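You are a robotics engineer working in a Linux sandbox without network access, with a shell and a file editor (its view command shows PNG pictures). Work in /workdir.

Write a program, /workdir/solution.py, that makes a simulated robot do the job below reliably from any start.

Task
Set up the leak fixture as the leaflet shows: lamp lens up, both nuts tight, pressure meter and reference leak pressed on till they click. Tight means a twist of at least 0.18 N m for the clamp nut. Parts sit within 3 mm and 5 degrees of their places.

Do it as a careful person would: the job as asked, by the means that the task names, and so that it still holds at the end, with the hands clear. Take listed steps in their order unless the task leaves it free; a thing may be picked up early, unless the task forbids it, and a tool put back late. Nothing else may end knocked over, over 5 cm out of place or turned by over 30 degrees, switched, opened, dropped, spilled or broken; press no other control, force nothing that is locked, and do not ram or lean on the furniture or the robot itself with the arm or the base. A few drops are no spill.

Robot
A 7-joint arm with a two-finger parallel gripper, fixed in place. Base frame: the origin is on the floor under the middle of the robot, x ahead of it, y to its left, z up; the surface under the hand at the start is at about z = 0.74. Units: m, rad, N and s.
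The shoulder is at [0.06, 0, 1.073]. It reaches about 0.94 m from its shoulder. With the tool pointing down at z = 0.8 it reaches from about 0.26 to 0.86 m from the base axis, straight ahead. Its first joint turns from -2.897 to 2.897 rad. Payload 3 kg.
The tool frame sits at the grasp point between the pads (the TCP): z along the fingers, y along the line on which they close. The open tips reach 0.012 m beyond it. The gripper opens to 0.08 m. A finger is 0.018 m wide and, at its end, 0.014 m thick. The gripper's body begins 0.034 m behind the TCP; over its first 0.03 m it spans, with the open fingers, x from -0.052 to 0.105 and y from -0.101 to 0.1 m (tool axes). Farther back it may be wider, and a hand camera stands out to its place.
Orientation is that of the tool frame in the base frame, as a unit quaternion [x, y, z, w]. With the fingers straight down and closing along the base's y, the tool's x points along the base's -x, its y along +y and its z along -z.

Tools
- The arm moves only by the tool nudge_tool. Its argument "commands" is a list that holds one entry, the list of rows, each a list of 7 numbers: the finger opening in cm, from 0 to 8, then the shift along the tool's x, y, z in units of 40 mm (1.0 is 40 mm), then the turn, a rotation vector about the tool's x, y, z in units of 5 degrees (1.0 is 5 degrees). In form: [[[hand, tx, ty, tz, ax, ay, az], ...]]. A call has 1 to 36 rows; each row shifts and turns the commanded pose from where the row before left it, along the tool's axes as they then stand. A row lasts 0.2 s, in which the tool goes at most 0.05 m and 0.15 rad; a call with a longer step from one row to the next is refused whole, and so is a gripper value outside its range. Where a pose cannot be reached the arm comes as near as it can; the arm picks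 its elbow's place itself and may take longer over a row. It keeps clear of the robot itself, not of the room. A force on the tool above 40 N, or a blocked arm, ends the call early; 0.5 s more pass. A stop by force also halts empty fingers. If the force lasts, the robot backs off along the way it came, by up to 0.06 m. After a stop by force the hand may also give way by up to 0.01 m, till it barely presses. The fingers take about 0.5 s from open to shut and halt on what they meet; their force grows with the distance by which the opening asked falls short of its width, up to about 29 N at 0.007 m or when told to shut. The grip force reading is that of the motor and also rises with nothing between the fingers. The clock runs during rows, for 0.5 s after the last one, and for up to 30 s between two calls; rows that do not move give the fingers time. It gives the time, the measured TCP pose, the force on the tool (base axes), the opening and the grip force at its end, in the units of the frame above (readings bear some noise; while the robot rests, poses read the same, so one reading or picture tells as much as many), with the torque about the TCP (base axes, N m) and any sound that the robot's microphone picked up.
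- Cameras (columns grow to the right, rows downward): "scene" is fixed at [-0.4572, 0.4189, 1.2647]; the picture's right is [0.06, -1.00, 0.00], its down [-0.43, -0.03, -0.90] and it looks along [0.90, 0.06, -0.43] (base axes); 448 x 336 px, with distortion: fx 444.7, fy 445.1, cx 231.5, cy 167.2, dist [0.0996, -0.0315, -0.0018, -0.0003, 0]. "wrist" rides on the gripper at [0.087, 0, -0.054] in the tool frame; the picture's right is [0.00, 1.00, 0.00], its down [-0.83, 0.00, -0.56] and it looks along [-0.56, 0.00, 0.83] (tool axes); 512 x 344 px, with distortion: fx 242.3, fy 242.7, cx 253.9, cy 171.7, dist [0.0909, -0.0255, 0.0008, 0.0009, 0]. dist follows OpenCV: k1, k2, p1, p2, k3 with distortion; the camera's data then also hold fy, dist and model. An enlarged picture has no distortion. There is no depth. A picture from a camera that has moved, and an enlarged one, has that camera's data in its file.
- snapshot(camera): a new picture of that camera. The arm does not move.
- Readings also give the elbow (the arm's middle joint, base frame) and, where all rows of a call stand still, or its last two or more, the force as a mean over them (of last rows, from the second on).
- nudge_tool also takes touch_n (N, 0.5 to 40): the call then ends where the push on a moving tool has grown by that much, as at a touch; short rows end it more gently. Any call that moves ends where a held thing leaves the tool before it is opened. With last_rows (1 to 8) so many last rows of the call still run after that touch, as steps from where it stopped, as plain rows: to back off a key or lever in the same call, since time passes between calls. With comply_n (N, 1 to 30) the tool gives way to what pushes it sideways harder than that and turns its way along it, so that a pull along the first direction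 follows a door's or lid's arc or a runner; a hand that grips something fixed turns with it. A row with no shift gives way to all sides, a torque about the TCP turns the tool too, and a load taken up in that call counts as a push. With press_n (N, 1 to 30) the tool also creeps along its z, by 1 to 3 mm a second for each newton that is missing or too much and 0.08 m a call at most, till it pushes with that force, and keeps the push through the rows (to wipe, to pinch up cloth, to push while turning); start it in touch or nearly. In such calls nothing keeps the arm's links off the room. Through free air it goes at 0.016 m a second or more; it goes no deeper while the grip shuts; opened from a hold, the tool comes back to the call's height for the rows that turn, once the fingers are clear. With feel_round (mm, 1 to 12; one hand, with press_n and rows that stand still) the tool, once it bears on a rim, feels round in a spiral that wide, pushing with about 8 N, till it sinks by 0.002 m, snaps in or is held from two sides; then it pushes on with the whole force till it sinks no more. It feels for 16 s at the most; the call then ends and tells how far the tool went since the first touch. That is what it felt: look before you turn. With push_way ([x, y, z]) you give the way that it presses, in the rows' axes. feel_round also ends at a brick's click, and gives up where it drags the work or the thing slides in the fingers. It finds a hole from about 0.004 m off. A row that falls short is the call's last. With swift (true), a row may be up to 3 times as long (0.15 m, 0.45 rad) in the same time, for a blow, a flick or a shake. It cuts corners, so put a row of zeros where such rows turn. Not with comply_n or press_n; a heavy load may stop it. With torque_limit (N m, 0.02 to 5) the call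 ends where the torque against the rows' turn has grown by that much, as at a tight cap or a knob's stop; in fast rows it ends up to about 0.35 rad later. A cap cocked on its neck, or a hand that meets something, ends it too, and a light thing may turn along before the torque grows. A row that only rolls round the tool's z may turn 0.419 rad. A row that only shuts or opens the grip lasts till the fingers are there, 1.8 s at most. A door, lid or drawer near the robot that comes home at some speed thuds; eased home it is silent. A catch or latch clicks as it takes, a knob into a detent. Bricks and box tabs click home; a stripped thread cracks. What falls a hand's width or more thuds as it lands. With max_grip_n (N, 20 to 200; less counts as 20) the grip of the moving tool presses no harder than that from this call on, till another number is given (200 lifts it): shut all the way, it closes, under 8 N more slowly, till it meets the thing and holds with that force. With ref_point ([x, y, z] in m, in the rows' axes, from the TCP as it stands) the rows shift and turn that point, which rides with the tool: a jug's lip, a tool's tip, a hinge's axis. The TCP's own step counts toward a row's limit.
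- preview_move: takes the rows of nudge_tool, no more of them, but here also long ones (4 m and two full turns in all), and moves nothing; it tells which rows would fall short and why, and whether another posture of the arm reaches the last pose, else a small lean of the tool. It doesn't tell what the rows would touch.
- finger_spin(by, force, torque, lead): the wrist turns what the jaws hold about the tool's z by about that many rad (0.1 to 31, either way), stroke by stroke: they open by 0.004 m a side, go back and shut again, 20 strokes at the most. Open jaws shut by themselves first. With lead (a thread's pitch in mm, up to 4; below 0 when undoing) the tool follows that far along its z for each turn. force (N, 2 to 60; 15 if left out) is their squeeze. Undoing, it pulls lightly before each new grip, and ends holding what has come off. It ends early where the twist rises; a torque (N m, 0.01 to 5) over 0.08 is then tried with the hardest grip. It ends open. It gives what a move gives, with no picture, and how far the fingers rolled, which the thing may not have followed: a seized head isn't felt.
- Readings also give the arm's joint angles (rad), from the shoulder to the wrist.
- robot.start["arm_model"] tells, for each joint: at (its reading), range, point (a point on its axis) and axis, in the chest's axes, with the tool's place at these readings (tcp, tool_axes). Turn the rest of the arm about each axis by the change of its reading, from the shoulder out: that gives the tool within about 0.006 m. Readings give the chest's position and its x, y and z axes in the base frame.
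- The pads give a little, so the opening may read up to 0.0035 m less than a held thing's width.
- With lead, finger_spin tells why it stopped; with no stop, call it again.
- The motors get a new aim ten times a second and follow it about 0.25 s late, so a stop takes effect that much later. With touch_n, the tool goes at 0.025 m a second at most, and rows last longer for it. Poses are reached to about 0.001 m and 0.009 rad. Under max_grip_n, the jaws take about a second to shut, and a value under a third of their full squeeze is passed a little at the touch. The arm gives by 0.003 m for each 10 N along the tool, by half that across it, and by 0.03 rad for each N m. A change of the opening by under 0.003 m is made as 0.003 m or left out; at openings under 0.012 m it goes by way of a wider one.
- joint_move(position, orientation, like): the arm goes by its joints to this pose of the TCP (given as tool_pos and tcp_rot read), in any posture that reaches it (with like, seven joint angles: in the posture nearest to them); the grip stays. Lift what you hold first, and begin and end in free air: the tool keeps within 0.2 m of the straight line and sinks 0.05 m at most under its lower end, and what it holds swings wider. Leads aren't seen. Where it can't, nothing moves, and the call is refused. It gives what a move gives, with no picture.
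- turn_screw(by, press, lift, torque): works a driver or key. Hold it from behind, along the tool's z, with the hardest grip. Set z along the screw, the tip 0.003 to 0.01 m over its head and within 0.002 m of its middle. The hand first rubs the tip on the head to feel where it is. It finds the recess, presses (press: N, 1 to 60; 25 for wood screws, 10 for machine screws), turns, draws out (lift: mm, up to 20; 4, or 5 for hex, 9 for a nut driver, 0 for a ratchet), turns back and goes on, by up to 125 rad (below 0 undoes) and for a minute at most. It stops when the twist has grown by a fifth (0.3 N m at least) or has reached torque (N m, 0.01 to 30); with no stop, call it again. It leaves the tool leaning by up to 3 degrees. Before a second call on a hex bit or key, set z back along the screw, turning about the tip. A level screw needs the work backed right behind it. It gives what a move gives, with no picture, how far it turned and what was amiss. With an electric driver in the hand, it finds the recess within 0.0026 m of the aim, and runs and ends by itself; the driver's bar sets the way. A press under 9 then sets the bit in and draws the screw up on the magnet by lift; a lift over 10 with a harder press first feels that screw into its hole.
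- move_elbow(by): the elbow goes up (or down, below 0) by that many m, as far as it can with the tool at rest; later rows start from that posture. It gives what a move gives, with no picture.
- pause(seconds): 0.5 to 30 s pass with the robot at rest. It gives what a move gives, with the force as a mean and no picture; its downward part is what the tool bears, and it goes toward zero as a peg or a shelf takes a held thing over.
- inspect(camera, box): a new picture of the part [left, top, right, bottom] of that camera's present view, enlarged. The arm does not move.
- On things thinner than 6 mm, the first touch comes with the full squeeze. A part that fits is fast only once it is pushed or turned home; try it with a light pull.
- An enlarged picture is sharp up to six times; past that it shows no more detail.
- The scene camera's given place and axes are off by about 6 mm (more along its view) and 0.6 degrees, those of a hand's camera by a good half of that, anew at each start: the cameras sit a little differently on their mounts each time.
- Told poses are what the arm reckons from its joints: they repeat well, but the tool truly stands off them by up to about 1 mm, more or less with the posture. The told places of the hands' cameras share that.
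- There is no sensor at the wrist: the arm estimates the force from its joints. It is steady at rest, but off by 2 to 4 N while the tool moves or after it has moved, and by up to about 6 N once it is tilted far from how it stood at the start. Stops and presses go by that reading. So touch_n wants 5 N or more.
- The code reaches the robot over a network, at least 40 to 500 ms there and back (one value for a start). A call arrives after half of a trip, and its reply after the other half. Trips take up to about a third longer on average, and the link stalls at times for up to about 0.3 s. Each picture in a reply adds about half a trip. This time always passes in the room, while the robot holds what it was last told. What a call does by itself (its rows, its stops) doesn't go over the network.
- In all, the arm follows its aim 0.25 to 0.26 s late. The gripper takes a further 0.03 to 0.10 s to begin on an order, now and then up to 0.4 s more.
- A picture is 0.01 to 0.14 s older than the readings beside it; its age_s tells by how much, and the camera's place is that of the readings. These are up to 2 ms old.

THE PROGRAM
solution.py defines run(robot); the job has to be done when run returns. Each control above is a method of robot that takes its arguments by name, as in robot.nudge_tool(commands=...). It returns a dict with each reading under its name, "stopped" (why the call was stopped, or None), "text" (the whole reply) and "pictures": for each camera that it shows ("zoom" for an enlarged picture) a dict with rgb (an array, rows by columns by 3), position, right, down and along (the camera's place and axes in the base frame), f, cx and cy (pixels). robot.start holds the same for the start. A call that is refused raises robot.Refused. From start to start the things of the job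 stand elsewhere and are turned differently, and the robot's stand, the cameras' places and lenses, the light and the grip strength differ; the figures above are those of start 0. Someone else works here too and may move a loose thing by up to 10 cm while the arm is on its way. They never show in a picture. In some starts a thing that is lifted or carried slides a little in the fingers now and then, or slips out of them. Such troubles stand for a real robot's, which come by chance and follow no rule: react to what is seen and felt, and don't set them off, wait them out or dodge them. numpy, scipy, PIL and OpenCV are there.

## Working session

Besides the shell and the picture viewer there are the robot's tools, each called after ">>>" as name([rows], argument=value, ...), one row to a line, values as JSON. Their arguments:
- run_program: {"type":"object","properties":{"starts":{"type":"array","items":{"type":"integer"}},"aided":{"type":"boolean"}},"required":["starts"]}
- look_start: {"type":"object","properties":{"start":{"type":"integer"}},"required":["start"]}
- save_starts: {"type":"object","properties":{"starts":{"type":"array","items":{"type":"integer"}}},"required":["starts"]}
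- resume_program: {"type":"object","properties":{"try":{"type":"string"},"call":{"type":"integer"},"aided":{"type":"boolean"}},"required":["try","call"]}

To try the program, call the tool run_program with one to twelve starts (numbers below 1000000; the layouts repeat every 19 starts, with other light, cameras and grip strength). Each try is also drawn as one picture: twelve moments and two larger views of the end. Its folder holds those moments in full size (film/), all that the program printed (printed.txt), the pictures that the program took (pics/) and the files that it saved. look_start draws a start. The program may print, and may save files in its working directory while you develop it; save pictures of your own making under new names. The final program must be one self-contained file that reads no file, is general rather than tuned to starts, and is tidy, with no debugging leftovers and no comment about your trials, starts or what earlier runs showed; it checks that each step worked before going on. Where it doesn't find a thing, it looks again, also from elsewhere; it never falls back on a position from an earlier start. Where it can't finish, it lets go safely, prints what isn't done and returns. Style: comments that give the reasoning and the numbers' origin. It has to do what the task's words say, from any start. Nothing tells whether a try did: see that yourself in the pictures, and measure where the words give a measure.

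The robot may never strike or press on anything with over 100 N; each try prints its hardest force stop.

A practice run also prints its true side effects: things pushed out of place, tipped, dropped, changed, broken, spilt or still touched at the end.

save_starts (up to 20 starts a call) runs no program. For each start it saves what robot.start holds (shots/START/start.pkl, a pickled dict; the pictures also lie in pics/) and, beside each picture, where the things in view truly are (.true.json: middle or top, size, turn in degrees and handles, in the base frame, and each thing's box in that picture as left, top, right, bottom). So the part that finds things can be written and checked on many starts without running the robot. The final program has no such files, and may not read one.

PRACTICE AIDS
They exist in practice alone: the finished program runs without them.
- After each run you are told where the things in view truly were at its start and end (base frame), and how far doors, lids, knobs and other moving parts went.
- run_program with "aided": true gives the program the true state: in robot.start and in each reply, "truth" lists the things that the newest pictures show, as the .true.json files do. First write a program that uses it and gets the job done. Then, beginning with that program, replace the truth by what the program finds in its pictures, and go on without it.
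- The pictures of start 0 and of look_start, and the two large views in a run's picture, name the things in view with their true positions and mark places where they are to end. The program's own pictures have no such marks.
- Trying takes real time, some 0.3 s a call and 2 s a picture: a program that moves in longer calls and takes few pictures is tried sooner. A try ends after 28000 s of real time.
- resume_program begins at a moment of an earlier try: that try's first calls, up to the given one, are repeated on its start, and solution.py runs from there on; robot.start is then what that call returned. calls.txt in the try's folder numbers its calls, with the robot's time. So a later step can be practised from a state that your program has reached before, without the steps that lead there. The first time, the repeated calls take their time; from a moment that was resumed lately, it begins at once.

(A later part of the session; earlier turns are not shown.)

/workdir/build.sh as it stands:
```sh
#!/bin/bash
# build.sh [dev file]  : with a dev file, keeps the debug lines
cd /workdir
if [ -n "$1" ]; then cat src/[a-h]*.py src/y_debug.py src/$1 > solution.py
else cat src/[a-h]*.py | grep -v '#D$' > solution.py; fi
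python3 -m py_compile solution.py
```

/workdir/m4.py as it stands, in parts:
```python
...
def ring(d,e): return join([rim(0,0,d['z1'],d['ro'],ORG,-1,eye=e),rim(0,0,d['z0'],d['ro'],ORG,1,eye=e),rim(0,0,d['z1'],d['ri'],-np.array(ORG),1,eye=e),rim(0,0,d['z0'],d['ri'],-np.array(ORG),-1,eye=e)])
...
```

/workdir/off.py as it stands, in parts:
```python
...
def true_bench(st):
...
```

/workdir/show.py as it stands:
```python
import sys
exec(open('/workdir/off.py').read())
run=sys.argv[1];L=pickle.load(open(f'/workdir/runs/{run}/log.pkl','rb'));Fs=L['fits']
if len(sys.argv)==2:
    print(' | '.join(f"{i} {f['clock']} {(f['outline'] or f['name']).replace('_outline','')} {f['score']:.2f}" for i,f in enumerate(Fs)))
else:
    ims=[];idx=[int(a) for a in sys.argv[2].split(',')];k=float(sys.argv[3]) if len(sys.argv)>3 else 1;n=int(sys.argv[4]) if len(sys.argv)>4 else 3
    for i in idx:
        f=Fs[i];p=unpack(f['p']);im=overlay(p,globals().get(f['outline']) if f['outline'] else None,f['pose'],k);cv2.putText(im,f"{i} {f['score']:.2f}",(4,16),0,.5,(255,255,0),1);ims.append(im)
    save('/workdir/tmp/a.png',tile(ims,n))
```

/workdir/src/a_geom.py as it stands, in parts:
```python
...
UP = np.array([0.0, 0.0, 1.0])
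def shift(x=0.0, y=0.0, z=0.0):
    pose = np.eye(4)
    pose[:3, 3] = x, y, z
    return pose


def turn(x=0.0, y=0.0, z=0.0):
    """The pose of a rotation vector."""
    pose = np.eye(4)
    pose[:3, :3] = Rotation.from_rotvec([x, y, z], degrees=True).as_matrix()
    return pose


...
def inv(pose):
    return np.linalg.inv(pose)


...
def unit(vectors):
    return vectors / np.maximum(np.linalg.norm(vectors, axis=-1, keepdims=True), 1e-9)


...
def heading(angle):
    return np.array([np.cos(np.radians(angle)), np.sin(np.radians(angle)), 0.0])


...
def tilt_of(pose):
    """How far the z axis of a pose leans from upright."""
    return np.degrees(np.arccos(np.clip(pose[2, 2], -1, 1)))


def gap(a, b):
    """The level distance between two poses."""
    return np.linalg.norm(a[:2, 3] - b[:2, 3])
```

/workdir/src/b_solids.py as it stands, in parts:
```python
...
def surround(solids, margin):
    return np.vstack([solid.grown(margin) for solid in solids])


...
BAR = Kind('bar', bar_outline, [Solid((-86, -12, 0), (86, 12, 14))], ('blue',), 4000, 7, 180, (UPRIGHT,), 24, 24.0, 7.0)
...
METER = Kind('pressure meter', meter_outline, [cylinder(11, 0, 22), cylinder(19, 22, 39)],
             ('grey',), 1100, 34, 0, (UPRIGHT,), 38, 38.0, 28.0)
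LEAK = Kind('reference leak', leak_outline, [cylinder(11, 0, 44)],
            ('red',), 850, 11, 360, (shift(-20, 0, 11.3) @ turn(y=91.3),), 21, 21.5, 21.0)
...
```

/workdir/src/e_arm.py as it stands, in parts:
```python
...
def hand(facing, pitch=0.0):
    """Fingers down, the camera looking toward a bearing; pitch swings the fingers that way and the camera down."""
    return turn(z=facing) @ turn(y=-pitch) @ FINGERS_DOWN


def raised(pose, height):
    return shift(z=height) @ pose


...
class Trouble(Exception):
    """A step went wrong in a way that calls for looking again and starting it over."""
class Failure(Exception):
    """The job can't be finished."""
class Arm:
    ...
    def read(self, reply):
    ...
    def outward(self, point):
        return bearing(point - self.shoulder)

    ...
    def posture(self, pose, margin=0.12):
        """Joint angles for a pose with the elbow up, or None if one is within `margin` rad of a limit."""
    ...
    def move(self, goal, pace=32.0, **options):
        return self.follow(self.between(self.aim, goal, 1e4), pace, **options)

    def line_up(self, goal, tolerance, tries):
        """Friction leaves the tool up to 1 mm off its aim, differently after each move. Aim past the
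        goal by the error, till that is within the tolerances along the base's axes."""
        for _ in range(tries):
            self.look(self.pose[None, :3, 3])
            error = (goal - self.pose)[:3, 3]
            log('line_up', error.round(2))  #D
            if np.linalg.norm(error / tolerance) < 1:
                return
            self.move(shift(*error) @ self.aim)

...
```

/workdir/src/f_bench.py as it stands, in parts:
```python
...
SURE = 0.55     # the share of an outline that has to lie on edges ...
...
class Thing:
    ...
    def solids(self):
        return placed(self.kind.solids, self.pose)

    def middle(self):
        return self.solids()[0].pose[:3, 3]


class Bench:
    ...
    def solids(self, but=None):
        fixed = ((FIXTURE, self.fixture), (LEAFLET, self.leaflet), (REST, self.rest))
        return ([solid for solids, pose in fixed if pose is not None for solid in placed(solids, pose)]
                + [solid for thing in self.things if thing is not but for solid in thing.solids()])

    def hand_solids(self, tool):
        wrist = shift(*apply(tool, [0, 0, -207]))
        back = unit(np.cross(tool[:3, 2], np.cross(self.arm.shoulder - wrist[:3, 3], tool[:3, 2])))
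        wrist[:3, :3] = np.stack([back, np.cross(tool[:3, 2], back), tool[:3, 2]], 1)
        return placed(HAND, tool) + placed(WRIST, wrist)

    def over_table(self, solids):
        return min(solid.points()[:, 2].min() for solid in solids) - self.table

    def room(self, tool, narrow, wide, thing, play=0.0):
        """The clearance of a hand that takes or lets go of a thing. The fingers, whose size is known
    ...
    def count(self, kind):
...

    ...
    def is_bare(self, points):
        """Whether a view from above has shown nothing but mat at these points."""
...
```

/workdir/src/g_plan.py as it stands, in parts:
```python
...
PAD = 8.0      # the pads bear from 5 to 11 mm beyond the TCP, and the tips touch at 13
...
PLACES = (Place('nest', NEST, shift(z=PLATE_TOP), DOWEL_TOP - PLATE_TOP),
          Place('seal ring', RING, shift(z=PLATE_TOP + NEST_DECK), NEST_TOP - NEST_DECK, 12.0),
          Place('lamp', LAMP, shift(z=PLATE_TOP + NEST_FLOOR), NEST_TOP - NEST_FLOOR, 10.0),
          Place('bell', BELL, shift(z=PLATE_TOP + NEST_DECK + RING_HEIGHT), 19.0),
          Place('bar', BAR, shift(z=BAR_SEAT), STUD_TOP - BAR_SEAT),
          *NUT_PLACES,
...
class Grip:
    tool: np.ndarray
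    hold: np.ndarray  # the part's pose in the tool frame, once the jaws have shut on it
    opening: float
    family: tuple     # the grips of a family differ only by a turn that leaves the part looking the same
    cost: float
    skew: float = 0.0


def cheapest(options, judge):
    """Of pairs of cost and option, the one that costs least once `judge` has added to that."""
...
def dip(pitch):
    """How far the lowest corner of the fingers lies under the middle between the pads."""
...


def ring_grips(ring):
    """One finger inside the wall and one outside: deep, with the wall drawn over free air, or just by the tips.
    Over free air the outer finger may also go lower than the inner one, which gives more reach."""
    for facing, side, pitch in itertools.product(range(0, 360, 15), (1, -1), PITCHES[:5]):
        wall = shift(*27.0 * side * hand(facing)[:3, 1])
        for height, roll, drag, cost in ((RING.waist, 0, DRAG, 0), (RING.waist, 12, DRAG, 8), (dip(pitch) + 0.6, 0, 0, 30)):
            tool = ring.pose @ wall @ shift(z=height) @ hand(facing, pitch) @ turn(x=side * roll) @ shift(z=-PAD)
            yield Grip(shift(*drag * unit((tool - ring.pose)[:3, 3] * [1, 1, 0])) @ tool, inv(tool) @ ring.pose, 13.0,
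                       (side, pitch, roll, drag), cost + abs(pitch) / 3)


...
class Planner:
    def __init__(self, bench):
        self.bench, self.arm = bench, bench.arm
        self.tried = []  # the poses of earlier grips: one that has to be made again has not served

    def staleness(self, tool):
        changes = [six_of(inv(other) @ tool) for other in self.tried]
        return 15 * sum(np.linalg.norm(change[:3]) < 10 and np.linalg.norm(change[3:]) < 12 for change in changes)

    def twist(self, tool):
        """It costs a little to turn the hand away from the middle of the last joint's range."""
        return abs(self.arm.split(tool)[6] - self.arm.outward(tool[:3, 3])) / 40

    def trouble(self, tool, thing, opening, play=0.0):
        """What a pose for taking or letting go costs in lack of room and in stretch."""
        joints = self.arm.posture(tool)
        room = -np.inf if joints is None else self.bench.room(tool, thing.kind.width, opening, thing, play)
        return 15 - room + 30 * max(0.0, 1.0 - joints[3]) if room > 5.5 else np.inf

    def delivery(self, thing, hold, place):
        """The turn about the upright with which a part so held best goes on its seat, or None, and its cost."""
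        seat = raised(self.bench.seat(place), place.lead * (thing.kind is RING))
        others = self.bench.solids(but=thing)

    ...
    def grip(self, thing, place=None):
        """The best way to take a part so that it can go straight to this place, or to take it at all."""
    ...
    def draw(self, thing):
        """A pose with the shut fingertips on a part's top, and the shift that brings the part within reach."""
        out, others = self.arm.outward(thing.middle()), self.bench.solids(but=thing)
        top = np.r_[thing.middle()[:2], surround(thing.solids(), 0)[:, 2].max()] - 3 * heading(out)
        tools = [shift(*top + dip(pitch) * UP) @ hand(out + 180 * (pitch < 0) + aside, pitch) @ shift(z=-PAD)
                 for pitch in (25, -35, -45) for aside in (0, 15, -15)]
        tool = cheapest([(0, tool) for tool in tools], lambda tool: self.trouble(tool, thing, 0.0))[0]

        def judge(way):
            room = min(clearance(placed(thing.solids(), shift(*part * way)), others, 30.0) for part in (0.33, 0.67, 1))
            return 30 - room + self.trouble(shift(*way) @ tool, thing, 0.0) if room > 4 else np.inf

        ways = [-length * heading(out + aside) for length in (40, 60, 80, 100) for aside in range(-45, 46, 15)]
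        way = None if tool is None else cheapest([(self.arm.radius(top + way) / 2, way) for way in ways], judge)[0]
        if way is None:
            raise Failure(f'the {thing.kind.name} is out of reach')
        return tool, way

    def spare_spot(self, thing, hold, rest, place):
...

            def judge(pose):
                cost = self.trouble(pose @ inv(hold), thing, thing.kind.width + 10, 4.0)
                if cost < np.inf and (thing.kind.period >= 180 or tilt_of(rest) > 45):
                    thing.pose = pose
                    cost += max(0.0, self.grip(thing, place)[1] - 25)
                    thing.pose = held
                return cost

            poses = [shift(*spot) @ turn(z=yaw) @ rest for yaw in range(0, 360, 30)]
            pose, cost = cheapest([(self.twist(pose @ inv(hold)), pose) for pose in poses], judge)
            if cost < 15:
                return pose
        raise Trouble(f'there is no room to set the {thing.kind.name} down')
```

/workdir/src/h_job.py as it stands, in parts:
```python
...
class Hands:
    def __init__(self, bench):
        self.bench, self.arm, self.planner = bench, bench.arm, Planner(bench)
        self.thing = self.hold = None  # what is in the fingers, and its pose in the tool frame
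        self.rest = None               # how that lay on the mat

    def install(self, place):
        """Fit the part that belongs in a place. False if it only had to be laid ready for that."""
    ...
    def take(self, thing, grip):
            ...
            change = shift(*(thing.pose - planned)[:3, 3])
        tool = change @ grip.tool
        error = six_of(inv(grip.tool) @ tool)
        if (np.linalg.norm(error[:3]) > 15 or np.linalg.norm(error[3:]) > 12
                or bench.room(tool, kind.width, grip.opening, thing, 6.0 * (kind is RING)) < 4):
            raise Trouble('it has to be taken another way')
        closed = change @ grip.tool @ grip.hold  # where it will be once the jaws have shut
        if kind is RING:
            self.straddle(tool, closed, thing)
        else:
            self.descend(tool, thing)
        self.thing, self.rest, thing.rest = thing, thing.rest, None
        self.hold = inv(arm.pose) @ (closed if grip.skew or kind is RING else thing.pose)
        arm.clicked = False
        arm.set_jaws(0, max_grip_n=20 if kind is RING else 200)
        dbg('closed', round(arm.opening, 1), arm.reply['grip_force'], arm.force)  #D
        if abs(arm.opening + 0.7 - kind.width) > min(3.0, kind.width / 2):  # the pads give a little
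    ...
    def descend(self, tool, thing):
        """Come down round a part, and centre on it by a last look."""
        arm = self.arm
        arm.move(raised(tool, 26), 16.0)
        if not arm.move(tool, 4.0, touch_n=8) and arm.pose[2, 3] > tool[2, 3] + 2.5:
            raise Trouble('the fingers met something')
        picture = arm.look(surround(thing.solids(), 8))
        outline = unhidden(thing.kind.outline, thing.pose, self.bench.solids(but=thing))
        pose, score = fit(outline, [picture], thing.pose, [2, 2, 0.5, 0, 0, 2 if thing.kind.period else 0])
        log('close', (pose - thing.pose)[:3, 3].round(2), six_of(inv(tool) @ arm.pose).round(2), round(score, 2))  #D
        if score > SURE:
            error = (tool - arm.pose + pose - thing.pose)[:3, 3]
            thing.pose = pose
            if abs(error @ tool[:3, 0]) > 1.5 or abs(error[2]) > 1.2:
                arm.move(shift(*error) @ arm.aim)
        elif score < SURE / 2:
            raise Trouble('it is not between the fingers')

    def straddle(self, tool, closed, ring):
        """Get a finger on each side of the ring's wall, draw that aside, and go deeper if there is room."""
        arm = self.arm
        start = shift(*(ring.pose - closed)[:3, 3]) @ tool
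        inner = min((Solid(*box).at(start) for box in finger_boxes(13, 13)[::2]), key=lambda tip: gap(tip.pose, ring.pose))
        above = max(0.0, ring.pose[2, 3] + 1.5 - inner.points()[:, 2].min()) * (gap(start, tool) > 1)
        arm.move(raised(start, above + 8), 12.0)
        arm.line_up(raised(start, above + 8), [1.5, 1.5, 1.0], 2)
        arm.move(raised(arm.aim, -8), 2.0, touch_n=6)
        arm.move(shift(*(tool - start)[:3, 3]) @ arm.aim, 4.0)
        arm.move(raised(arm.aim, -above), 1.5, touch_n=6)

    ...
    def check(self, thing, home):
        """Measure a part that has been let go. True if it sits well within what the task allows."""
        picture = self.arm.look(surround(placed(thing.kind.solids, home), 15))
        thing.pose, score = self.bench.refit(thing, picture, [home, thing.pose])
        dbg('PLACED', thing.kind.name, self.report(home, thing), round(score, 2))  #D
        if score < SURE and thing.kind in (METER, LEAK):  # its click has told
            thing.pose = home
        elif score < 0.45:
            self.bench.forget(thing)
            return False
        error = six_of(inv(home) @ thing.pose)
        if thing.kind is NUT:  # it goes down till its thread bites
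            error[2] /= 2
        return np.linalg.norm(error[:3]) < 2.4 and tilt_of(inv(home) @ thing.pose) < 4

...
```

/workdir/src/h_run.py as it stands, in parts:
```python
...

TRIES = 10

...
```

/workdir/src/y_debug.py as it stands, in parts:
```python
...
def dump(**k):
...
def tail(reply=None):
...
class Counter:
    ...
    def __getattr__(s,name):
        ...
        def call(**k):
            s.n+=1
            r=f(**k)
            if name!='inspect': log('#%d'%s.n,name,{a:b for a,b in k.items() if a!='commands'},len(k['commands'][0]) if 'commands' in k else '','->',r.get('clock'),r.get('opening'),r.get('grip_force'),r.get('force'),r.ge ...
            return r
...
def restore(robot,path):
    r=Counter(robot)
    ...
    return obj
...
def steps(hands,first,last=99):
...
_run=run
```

```bash
cd /workdir && cat > tmp/d18.py <<'E'
exec(open('/workdir/off.py').read())
for st in (18,16):
    b=true_bench(st);P=Planner(b)
    for place in PLACES[:4]:
        t=[t for t in b.things if t.kind is place.kind and not t.place][0];t.pose=b.fixture@place.seat;t.place=place;t.rest=None
    thing=[t for t in b.things if t.kind is BAR][0]
    out=b.arm.outward(thing.middle())
    top = np.r_[thing.middle()[:2], surround(thing.solids(), 0)[:, 2].max()] - 3 * heading(out)
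    for pitch in (25,30,35,-35,-40,-45,-50):
        for aside in (0,15,-15):
            tool=shift(*top + dip(pitch) * UP) @ hand(out + 180 * (pitch < 0) + aside, pitch) @ shift(z=-PAD)
            q=b.arm.posture(tool)
            print(st,pitch,aside,None if q is None else q.round(2),round(b.room(tool,24,0,thing),1),round(b.over_table(b.hand_solids(tool)),1))
E
python3 tmp/d18.py
```

```text
18 25 0 [0.41 1.42 0.   0.66 0.   0.62 0.  ] 11.5 27.9
18 25 15 [ 0.39  1.46  0.02  0.59  0.16  0.68 -0.39] 15.0 27.9
18 25 -15 [ 0.43  1.46 -0.02  0.59 -0.16  0.68  0.39] -3.5 27.9
18 30 0 [0.41 1.35 0.   0.85 0.   0.42 0.  ] -6.4 18.6
18 30 15 [ 0.39  1.36  0.04  0.8   0.23  0.48 -0.47] 15.0 18.6
18 30 -15 [ 0.44  1.37 -0.04  0.8  -0.23  0.48  0.47] -19.5 18.6
18 35 0 [0.41 1.32 0.   0.95 0.   0.26 0.  ] -13.9 9.4
18 35 15 [ 0.38  1.33  0.07  0.9   0.33  0.34 -0.58] 9.4 9.4
18 35 -15 [ 0.45  1.33 -0.07  0.9  -0.33  0.34  0.58] -21.7 9.4
18 -35 0 [ 0.41  1.32 -0.    0.94 -0.    0.27 -3.14] -13.9 33.6
18 -35 15 None 12.9 33.6
18 -35 -15 [ 0.45  1.33 -0.07  0.9  -0.32  0.34 -2.57] -21.7 33.6
18 -40 0 [ 0.41  1.32 -0.    1.   -0.    0.13 -3.14] -13.9 27.7
18 -40 15 None 4.1 27.7
18 -40 -15 [ 0.47  1.32 -0.13  0.95 -0.42  0.22 -2.43] -24.9 27.7
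18 -45 0 [ 0.41  1.33 -0.    1.03 -0.   -0.   -3.14] -17.8 21.8
18 -45 15 None -2.4 18.5
18 -45 -15 [ 0.49  1.33 -0.21  0.97 -0.56  0.11 -2.23] -26.0 18.5
18 -50 0 [ 0.41  1.36 -0.    1.03 -0.   -0.12 -3.14] -17.8 15.8
18 -50 15 None -19.9 -5.3
18 -50 -15 [ 0.56  1.37 -0.37  0.97 -0.64  0.01 -2.02] -22.1 -5.3
16 25 0 [ 0.44  1.23 -0.    1.03 -0.    0.44  0.  ] 9.2 27.9
16 25 15 [ 0.42  1.24  0.03  1.01  0.2   0.48 -0.44] 15.0 27.9
16 25 -15 [ 0.47  1.24 -0.03  1.01 -0.2   0.49  0.44] 4.2 27.9
16 30 0 [ 0.44  1.21 -0.    1.12 -0.    0.29  0.  ] -0.6 18.6
16 30 15 [ 0.41  1.21  0.05  1.09  0.28  0.35 -0.53] 11.1 18.6
16 30 -15 [ 0.47  1.21 -0.05  1.09 -0.29  0.35  0.53] -5.7 18.6
16 35 0 [ 0.44  1.2  -0.    1.18 -0.    0.15  0.  ] -6.5 9.4
16 35 15 [ 0.39  1.21  0.1   1.14  0.38  0.22 -0.65] 4.3 9.4
16 35 -15 [ 0.49  1.21 -0.1   1.15 -0.38  0.22  0.65] -11.8 9.4
16 -35 0 [ 0.44  1.2   0.    1.18  0.    0.15 -3.14] -6.5 33.6
16 -35 15 None 4.3 33.6
16 -35 -15 [ 0.49  1.21 -0.1   1.15 -0.38  0.22 -2.49] -11.8 33.6
16 -40 0 [ 0.44  1.21  0.    1.22  0.    0.02 -3.14] -7.1 27.7
16 -40 15 None -0.3 27.7
16 -40 -15 [ 0.53  1.21 -0.18  1.17 -0.51  0.11 -2.31] -24.3 27.7
16 -45 0 [ 0.44  1.23  0.    1.24  0.   -0.11 -3.14] -19.2 21.8
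16 -45 15 None -2.9 18.2
16 -45 -15 [ 0.59  1.24 -0.31  1.17 -0.64  0.   -2.09] -29.9 18.2
16 -50 0 [ 0.44  1.26  0.    1.24 -0.   -0.23 -3.14] -27.6 15.8
16 -50 15 None -10.2 -5.7
16 -50 -15 [ 0.71  1.3  -0.53  1.17 -0.63 -0.11 -1.89] -25.1 -5.7
```

```bash
cd /workdir && sed -n '/plan pressure/,$p' runs/033_start35/dbg.txt | head -50; python3 show.py 033_start35 104,106,107,114,117,119 0.9 3
```

```text
 275.6 plan pressure meter True (-15, 0) 0 12 r 806
 283.4 gauge pressure meter [ 0.3 -1.2  0.8  0.   0.   0. ] 0.89
 290.4 closed 36.8 34.9 [ 1.3 -1.1  0.1]
 299.7 fixture [ 0.22 -0.24 -0.14 -0.03  0.02  0.03] 0.76
 305.0 in [-0.5  0.1  2.1  0.2 -0.3 -0. ] [ 2.  -1.3 10.4]
 307.4 pressed [ 1.6 -3.8 22.2] True
 311.8 PLACED pressure meter [-0.5 -0.4  2.5 -0.8 -0.7  0. ] 0.83
 311.8 TROUBLE it does not sit right
 314.2 plan pressure meter True (-15, 0) 0 12 r 621
 317.5 gauge pressure meter [ 0.2 -0.7  0.7 -0.2  0.  -0. ] 0.79
 324.6 closed 36.8 35.0 [ 2.   1.  -1.4]
 327.7 fixture [ 0.11 -0.28  0.16  0.01  0.   -0.01] 0.73
 333.0 in [-0.1 -0.5  1.7 -0.2 -0.1  0.1] [ 0.7 -1.9 11.8]
 335.4 pressed [-0.7 -5.1 23.2] True
 339.7 PLACED pressure meter [-1.1 -0.6  2.5 -0.5 -0.5  0. ] 0.83
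 339.7 TROUBLE it does not sit right
 342.1 plan pressure meter True (-15, 0) 0 12 r 622
 345.8 gauge pressure meter [ 1.1  0.1  1.3 -0.1 -0.5  0. ] 0.76
 350.5 TROUBLE it is not between the fingers
 352.8 plan pressure meter True (-15, 0) 0 13 r 623
 356.4 gauge pressure meter [-1.7 -0.3 -2.3 -0.3  0.7 -0. ] 0.81
 361.0 TROUBLE it is not between the fingers
 363.4 plan pressure meter True (-25, 0) 0 15 r 621
 369.0 gauge pressure meter [-0.6  0.1  0.  -0.2 -0.1 -0. ] 0.9
 376.6 closed 36.8 34.4 [ 1.2 -0.2  0.5]
 381.2 fixture [-0.75  0.43  0.42  0.03  0.11  0.18] 0.75
 387.9 in [-0.7 -0.2  1.   0.2  0.1  0.1] [ 1.5 -1.4 10.3]
 390.2 pressed [-0.7 -5.4 24.5] True
 394.6 PLACED pressure meter [-0.5  0.4  0.4  0.1 -0.1 -0. ] 0.89
 394.6 plan reference leak False (0, 0) 0 4 r 723
 402.3 gauge reference leak [ 1.4 -1.   0.3  0.1 -0.   0. ] 0.95
 409.4 closed 20.8 35.0 [ 0.6 -0.7  1.8]
 421.4 TROUBLE it slipped out of the fingers
 425.4 plan reference leak False (0, 0) 0 0 r 716
 431.4 gauge reference leak [0.7 0.2 0.7 0.1 0.  0. ] 0.95
 438.5 closed 19.6 34.5 [0.9 0.1 0.8]
 460.4 gauge reference leak [-0.6  0.1 -0.5 -0.3 -0.  -0. ] 1.0
 460.4 plan reference leak True (25, 180) 0 19 r 701
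 471.6 gauge reference leak [ 0.5 -0.7  0.6  0.1 -0.   0. ] 0.92
 477.8 closed 19.6 35.1 [ 1.5 -0.8  0.4]
 493.0 fixture [ 0.93  0.35 -0.95 -0.08  0.22 -0.15] 0.92
 498.3 in [ 0.3  0.5  1.   0.1  0.9 -0. ] [-2.5 -0.1 11.2]
 500.6 pressed [-3.5 -1.8 21.7] True
 505.2 PLACED reference leak [ 0.1  0.1 -0.2 -0.2 -0.5  0. ] 0.94
```

View /workdir/tmp/a.png

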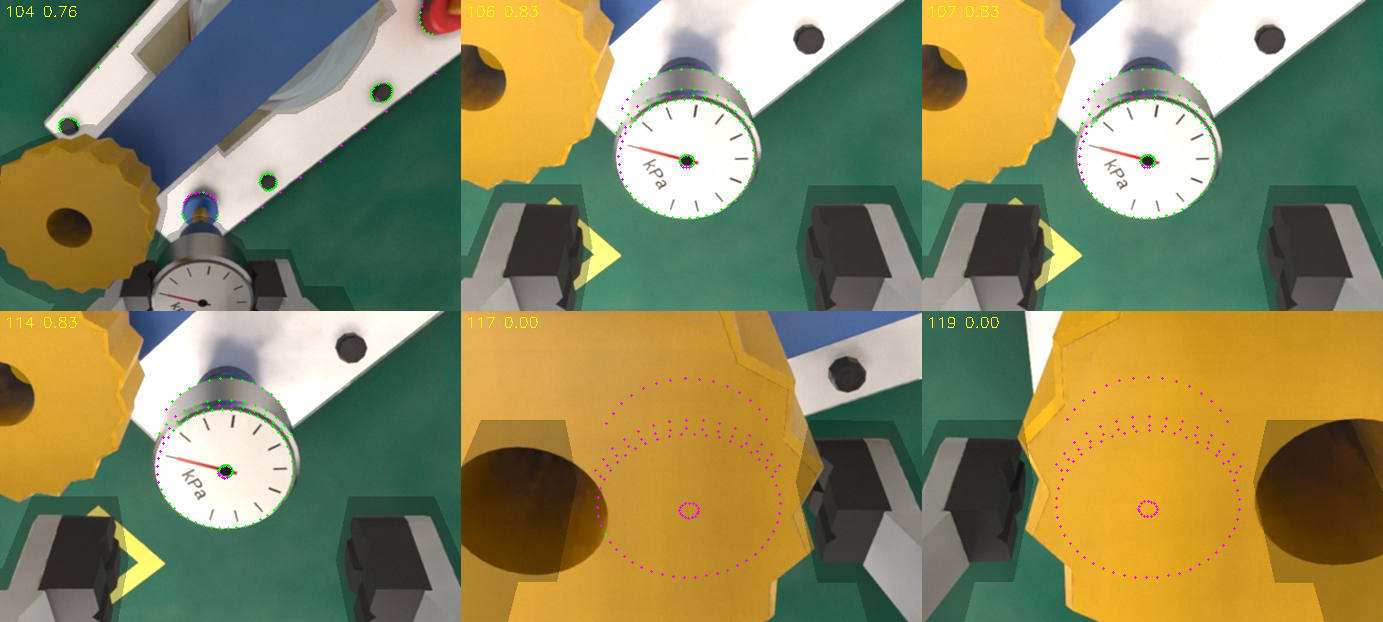

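```bash
cd /workdir && for f in $(grep -l "left the tool" runs/*/log.txt); do echo "== $f"; grep -n "left the tool" $f | cut -d: -f1 | while read n; do head -$n $f | grep -E "closed|travel|plan |#[0-9]+ nudge" | tail -6 | cut -c1-260; done; done
```

```text
== runs/023_start3/log.txt
  81.9 #60 nudge_tool {} 3 -> 85.7 0.0176 0.1 [1.5, 0.1, 0.1] [0.03, 0.19, -0.15] 
  85.7 #61 nudge_tool {'touch_n': 8} 9 -> 88.4 0.0176 0.1 [0.7, -0.3, 0.9] [0.01, 0.08, -0.04] 
  88.4 #63 nudge_tool {} 1 -> 90.5 0.0038 39.4 [0.6, -0.3, 0.9] [0.01, 0.08, -0.04] 
  90.5 #64 nudge_tool {} 3 -> 92.0 0.0036 39.3 [0.7, -0.7, -0.4] [0.11, 0.12, 0.02] 
  92.0 travel [ 64  64  67 127 147 126]
  92.0 #66 nudge_tool {} 22 -> 95.5 0.0 30.5 [0.4, 0.1, 0.3] [-0.02, 0.2, -0.01] stopped in row 6: the held thing left the tool; the commanded pose is now the measured one
== runs/024_start3/log.txt
  81.9 #60 nudge_tool {} 3 -> 85.7 0.0176 0.1 [1.2, -0.1, 0.5] [0.05, 0.2, -0.1] 
  85.7 #61 nudge_tool {'touch_n': 8} 9 -> 88.5 0.0176 0.1 [0.7, -0.1, 0.9] [0.02, 0.1, -0.04] 
  88.5 #63 nudge_tool {'max_grip_n': 20} 1 -> 91.2 0.0041 20.1 [0.7, -0.1, 0.9] [0.03, 0.08, -0.04] 
  91.2 #64 nudge_tool {} 3 -> 92.8 0.0041 20.0 [-0.6, -0.2, -0.8] [0.13, -0.07, -0.06] 
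  92.8 travel [ 64  64  67 127 147 126]
  92.8 #66 nudge_tool {} 22 -> 98.6 0.0 30.5 [-0.2, -0.3, -0.4] [-0.01, 0.07, 0.08] stopped in row 18: the held thing left the tool; the commanded pose is now the measured one
== runs/025_start3/log.txt
 156.7 #109 nudge_tool {} 4 -> 159.2 0.0041 19.4 [-0.3, 0.0, -0.8] [0.0, 0.0, -0.1] 
 159.2 #110 nudge_tool {} 4 -> 161.0 0.0041 19.9 [-1.1, 0.1, 0.6] [0.01, -0.09, 0.01] 
 161.0 #112 nudge_tool {} 4 -> 163.5 0.0041 19.8 [0.6, -0.3, -1.0] [0.21, 0.13, 0.06] 
 163.5 #113 nudge_tool {} 4 -> 165.3 0.0041 20.2 [-0.6, -0.5, -0.3] [0.06, -0.03, -0.04] 
 165.3 #115 nudge_tool {} 4 -> 167.8 0.0041 20.5 [0.2, 0.1, -0.7] [0.04, 0.14, -0.08] 
 167.8 #116 nudge_tool {} 4 -> 169.9 0.0 30.6 [-0.7, -0.2, 0.5] [-0.03, -0.13, -0.02] stopped in row 4: the held thing left the tool; the commanded pose is now the measured one
== runs/032_start18/log.txt
 300.4 #259 nudge_tool {'touch_n': 8} 9 -> 302.7 0.0517 0.0 [0.1, 0.1, 0.8] [0.13, 0.08, 0.08] 
 302.7 #261 nudge_tool {'max_grip_n': 200} 1 -> 304.3 0.0367 37.3 [0.7, 0.3, -0.4] [0.05, 0.06, 0.04] 
 304.3 closed 36.7 37.3 [ 0.7  0.3 -0.4]
 304.3 #262 nudge_tool {} 3 -> 305.4 0.0367 37.0 [0.2, -1.1, -0.6] [0.13, 0.14, -0.03] heard: pop
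 305.4 travel [116  97  97 107 108 108 108  88  87  87  87]
 305.4 #264 nudge_tool {} 36 -> 307.5 0.0 28.0 [0.0, -0.3, 0.6] [0.04, 0.04, -0.21] stopped in row 5: the held thing left the tool; the commanded pose is now the measured one
== runs/033_start23/log.txt
  65.9 #53 nudge_tool {'touch_n': 6} 4 -> 67.4 0.0136 0.2 [0.6, -0.9, 0.7] [-0.05, 0.03, 0.1] 
  67.4 #54 nudge_tool {'max_grip_n': 20} 1 -> 68.5 0.0041 45.0 [0.6, -0.8, 0.7] [-0.06, 0.04, 0.1] 
  68.5 closed 4.1 45.0 [ 0.6 -0.8  0.7]
  68.5 #55 nudge_tool {} 3 -> 69.8 0.0043 19.0 [-0.3, -1.0, 0.0] [-0.02, -0.03, 0.0] 
  69.8 travel [ 62  62  62  62  69 129 145 122]
  69.8 #57 nudge_tool {} 28 -> 74.0 0.0 34.8 [0.2, 0.0, 0.7] [-0.05, 0.03, 0.13] stopped in row 14: the held thing left the tool; the commanded pose is now the measured one
== runs/033_start24/log.txt
 185.9 #146 nudge_tool {'touch_n': 8} 9 -> 188.4 0.0375 0.0 [0.2, 1.9, -0.6] [-0.22, 0.04, -0.07] 
 188.4 #148 nudge_tool {'max_grip_n': 200} 1 -> 189.8 0.0237 31.5 [-0.3, 2.5, 1.7] [-0.14, 0.28, -0.15] 
 189.8 closed 23.7 31.5 [-0.3  2.5  1.7]
 189.8 #149 nudge_tool {} 3 -> 191.1 0.0237 31.1 [-1.9, 0.3, -2.4] [0.03, -0.2, -0.13] 
 191.1 travel [ 65  65  65  79  95 111 126 148]
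 191.1 #151 nudge_tool {} 26 -> 192.9 0.0 23.7 [-1.1, -0.5, 0.4] [0.08, -0.16, -0.13] stopped in row 4: the held thing left the tool; the commanded pose is now the measured one
== runs/033_start34/log.txt
 335.5 #240 nudge_tool {'touch_n': 8} 9 -> 337.9 0.036 0.0 [-1.3, -1.2, 0.5] [0.18, -0.13, -0.22] 
 337.9 #242 nudge_tool {'max_grip_n': 200} 1 -> 339.1 0.0198 25.1 [-1.3, -1.0, 0.5] [0.16, -0.14, -0.21] 
 339.1 closed 19.8 25.1 [-1.3 -1.   0.5]
 339.1 #243 nudge_tool {} 3 -> 340.4 0.0198 25.1 [0.4, 0.0, -2.4] [0.08, 0.14, -0.19] 
 340.4 travel [ 69  69  70  72  76  86  93  98 101 106 108 107 103  94  90 130]
 340.4 #245 nudge_tool {} 36 -> 345.9 0.0 19.6 [1.3, -0.8, -2.0] [0.32, 0.07, -0.25] stopped in row 22: the held thing left the tool; the commanded pose is now the measured one
== runs/033_start35/log.txt
 407.0 #307 nudge_tool {} 1 -> 408.3 0.0358 0.1 [0.7, -0.8, 1.7] [0.08, -0.06, -0.01] 
 408.3 #308 nudge_tool {'max_grip_n': 200} 1 -> 409.4 0.0208 35.0 [0.6, -0.7, 1.8] [0.09, -0.06, -0.01] 
 409.4 closed 20.8 35.0 [ 0.6 -0.7  1.8]
 409.4 #309 nudge_tool {} 3 -> 410.7 0.0208 35.0 [0.0, -0.4, -2.0] [-0.12, -0.15, -0.1] 
 410.7 travel [70 70 70 70 70 70 70]
 410.7 #311 nudge_tool {} 22 -> 421.4 0.0 26.6 [0.4, 0.1, -0.2] [0.1, -0.04, 0.03] stopped in row 12: the held thing left the tool; the commanded pose is now the measured one
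== runs/033_start37/log.txt
 107.7 #75 nudge_tool {'touch_n': 8} 9 -> 110.3 0.0559 0.1 [-0.6, 0.8, 2.2] [-0.1, -0.22, 0.14] 
 110.3 #77 nudge_tool {'max_grip_n': 200} 1 -> 112.4 0.0411 34.8 [-0.6, 0.8, 2.1] [-0.12, -0.25, 0.14] 
 112.4 closed 41.1 34.8 [-0.6  0.8  2.1]
 112.4 #78 nudge_tool {} 3 -> 113.8 0.0411 35.2 [-1.4, -0.1, -0.6] [0.06, -0.19, -0.13] 
 113.8 travel [ 84 133 163 126]
 113.8 #80 nudge_tool {} 15 -> 116.5 0.0 26.8 [0.1, 0.6, -0.1] [0.05, -0.08, -0.1] stopped in row 4: the held thing left the tool; the commanded pose is now the measured one
```

```bash
cd /workdir && cp -r src src_old3 && python3 - <<'E'
import re
def sub(f,a,b,n=1):
    s=open(f).read(); assert s.count(a)>=1,(f,a); assert n!=1 or s.count(a)==1,(f,a,s.count(a)); open(f,'w').write(s.replace(a,b))
g='src/g_plan.py';h='src/h_job.py'
sub(g,"""    skew: float = 0.0

""","""    skew: float = 0.0
    drag: tuple = (0.0, 0.0, 0.0)  # the open fingers shift the part this far before they shut

""")
sub(g,"""            tool = ring.pose @ wall @ shift(z=height) @ hand(facing, pitch) @ turn(x=side * roll) @ shift(z=-PAD)
            yield Grip(shift(*drag * unit((tool - ring.pose)[:3, 3] * [1, 1, 0])) @ tool, inv(tool) @ ring.pose, 13.0,
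                       (side, pitch, roll, drag), cost + abs(pitch) / 3)
""","""            square = ring.pose @ wall @ shift(z=height) @ hand(facing, pitch)  # the pads turn the wall square to them
            aside = drag * unit((square - ring.pose)[:3, 3] * [1, 1, 0])
            yield Grip(shift(*aside) @ square @ turn(x=side * roll) @ shift(z=-PAD), shift(z=PAD) @ inv(square) @ ring.pose,
                       13.0, (side, pitch, drag), cost + abs(pitch) / 3, drag=aside)
""")
sub(g,"""        return 15 - room + 30 * max(0.0, 1.0 - joints[3]) if room > 5.5 else np.inf
""","""        if room <= 5.5:
            return np.inf
        # With the elbow at 1 rad the arm has 25 mm of reach left, at 0.75 rad only 7 mm.
        return 15 - room + 30 * max(0.0, 1.0 - joints[3]) + 100 * max(0.0, 0.75 - joints[3])
""")
sub(g,"for pitch in (25, -35, -45) for aside in (0, 15, -15)]","for pitch in (25, 30, 35, -35, -45) for aside in (0, 8, -8, 15, -15, 22, -22)]")
sub(g,"""        tried = []
        for spot in spots:
            if len(tried) > 12 or any(np.linalg.norm(spot - other) < 45 for other in tried) or not bench.is_bare(spot + disc):
                continue
            tried.append(spot)

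            def judge(pose):
                cost = self.trouble(pose @ inv(hold), thing, thing.kind.width + 10, 4.0)
                if cost < np.inf and (thing.kind.period >= 180 or tilt_of(rest) > 45):
                    thing.pose = pose
                    cost += max(0.0, self.grip(thing, place)[1] - 25)
                    thing.pose = held
                return cost

            poses = [shift(*spot) @ turn(z=yaw) @ rest for yaw in range(0, 360, 30)]
            pose, cost = cheapest([(self.twist(pose @ inv(hold)), pose) for pose in poses], judge)
            if cost < 15:
                return pose
        raise Trouble(f'there is no room to set the {thing.kind.name} down')
""","""
        def judge(pose):
            cost = self.trouble(pose @ inv(hold), thing, thing.kind.width + 10, max(place.play, 4.0))
            if cost < np.inf and (thing.kind.period >= 180 or tilt_of(rest) > 45):
                thing.pose = pose
                cost += np.clip(self.grip(thing, place)[1] - 25, 0, 100)
                thing.pose = held
            return cost

        tried, best, least = [], None, np.inf
        for spot in spots:
            if len(tried) > 12 or least < 15:
                break
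            if all(np.linalg.norm(spot - other) > 45 for other in tried) and bench.is_bare(spot + disc):
                tried.append(spot)
                poses = [shift(*spot) @ turn(z=yaw) @ rest for yaw in range(0, 360, 30)]
                pose, cost = cheapest([(self.twist(pose @ inv(hold)), pose) for pose in poses], judge)
                best, least = (pose, cost) if cost < least else (best, least)
        if best is None:
            raise Failure(f'there is no room to set the {thing.kind.name} down')
        return best
""")
sub(h,"self.straddle(tool, closed, thing)","self.straddle(tool, grip.drag, thing)")
sub(h,"def straddle(self, tool, closed, ring):","def straddle(self, tool, drag, ring):")
sub(h,"start = shift(*(ring.pose - closed)[:3, 3]) @ tool","start = shift(*-drag) @ tool")
sub(h,"* (gap(start, tool) > 1)","* drag.any()")
sub(h,"arm.move(shift(*(tool - start)[:3, 3]) @ arm.aim, 4.0)","arm.move(shift(*drag) @ arm.aim, 4.0)")
sub(h,"        elif score < SURE / 2:\n","        elif score < SURE / 2 and thing.rest is not None:  # on the fixture, a nut may hide it\n")
sub(h,"""        if score < SURE and thing.kind in (METER, LEAK):  # its click has told
            thing.pose = home
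        elif score < 0.45:
""","""        if thing.kind in (METER, LEAK) and (score < SURE or np.linalg.norm((thing.pose - home)[:3, 3]) < 5):
            thing.pose = home  # its click has told that more surely than a picture can
            return True
        if score < 0.45:
""")
sub('src/h_run.py',"TRIES = 10","TRIES = 12")
sub('src/y_debug.py',"r.get('torque'),tail(r))","r.get('torque'),'q4',r.get('joint angles',[0]*7)[3],tail(r))")
sub('src/e_arm.py',"""    def line_up(self, goal, tolerance, tries):""","""    def unbend(self):
        \"\"\"At full stretch the elbow may pass through straight, and rows can't bring it back from there.\"\"\"
        if self.joints[3] < 0.52:
            goal = shift(*50 * (UP - heading(self.outward(self.pose[:3, 3])))) @ self.pose
            like = self.posture(goal)
            self.read(self.robot.joint_move(position=(goal[:3, 3] / 1000).tolist(),
                                            orientation=Rotation.from_matrix(goal[:3, :3]).as_quat().tolist(),
                                            like=(self.joints if like is None else like).tolist()))
            self.aim = self.pose

    def line_up(self, goal, tolerance, tries):""")
sub(h,"""            self.thing = self.hold = None
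        self.arm.move(raised(self.arm.pose, 50), 12.0)
""","""            self.thing = self.hold = None
        self.arm.move(raised(self.arm.pose, 50), 12.0)
        self.arm.unbend()
""")
E
cat > src/z_t.py <<'E'


def run(robot):
    hands=restore(robot,'033_start37/cp_5.pkl');arm=hands.arm
    arm.read(robot.start);arm.aim=arm.pose;arm.jaws=0
    print(arm.joints,arm.pose[:3,3])
    arm.move(raised(arm.pose,50),12.)
    print(arm.joints,arm.pose[:3,3])
    arm.unbend()
    print(arm.joints,arm.pose[:3,3],arm.reply['text'][-300:])
    steps(hands,5,6)
    dump()
E
./build.sh z_t.py; sed -n 138,146p runs/033_start37/calls.txt | cut -c1-150
```

```text
138 213.5 s nudge_tool
139 213.8 s inspect
140 215.3 s nudge_tool
141 215.6 s inspect
142 217.0 s nudge_tool
143 217.3 s inspect
144 218.8 s nudge_tool
145 220.2 s nudge_tool
146 221.3 s nudge_tool
```

>>> resume_program(try="033_start37", call=144)

```text
start 37: the program ran to its end; ended at 314 s after 54 calls; force stops 0; side effects: none; picture: runs/034_start37/film.png
truly, at the start (base frame, m): nylon nest middle [0.413, 0.63, 0.758], turned -141.0 degrees; seal ring middle [0.362, 0.726, 0.755], turned 169.0 degrees; deck lamp middle [0.534, 0.578, 0.757], turned -4.0 degrees; test bell middle [0.344, 0.492, 0.755], turned -43.0 degrees; clamp bar middle [0.86, 0.35, 0.747], turned 129.0 degrees; pressure meter middle [0.692, 0.468, 0.759], turned 31.0 degrees; reference leak middle [0.709, 0.188, 0.751], turned 24.0 degrees; clamp nut middle [0.53, 0.126, 0.75], turned -129.0 degrees; clamp nut middle [0.826, 0.22, 0.75], turned -48.0 degrees
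truly, at the end (base frame, m): nylon nest middle [0.577, 0.435, 0.778], turned 135.0 degrees; seal ring middle [0.577, 0.436, 0.788], turned 88.0 degrees; deck lamp middle [0.576, 0.435, 0.792], turned -32.0 degrees; test bell middle [0.576, 0.434, 0.806], turned -95.0 degrees; clamp bar middle [0.577, 0.435, 0.829], turned -45.0 degrees; pressure meter middle [0.692, 0.468, 0.759], turned 31.0 degrees; reference leak middle [0.709, 0.188, 0.751], turned 24.0 degrees; clamp nut middle [0.53, 0.126, 0.75], turned -129.0 degrees; clamp nut middle [0.826, 0.22, 0.75], turned -48.0 degrees; leaflet middle [0.815, 0.634, 0.873], turned -51.0 degrees; seal rest middle [0.362, 0.726, 0.746], turned 79.0 degrees
[ 0.442  1.721 -0.705  0.113  0.88   0.932 -0.382] [844.2 346.3 779.4]
[ 0.457  1.724 -1.154  0.11   1.34   0.974 -0.398] [846.6 347.  793. ]
[ 0.38   0.949  0.037  1.342  0.215  0.454 -0.463] [801.2 326.2 842.9] .921, 0.074, 0.198]
force: [-0.6, 1.3, -0.5]
torque: [-0.26, -0.23, -0.04]
opening: 0.0
grip_force: 19.0
joint angles: [0.38, 0.949, 0.037, 1.342, 0.215, 0.454, -0.463]
elbow: [0.342, 0.116, 1.19]
chest position: [-0.0, -0.0001, 1.0728]
chest axes: [[1.0, 0.0, 0.0], [0.0, 1.0, 0.0], [0.0, 0.0, 1.0]]
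fit the bar: it is not where it was
```

```bash
cd /workdir && cat > src/z_full.py <<'E'


def run(robot):
    try: _run(Counter(robot))
    finally: dump()
E
./build.sh z_full.py
```

```text
(no output)
```

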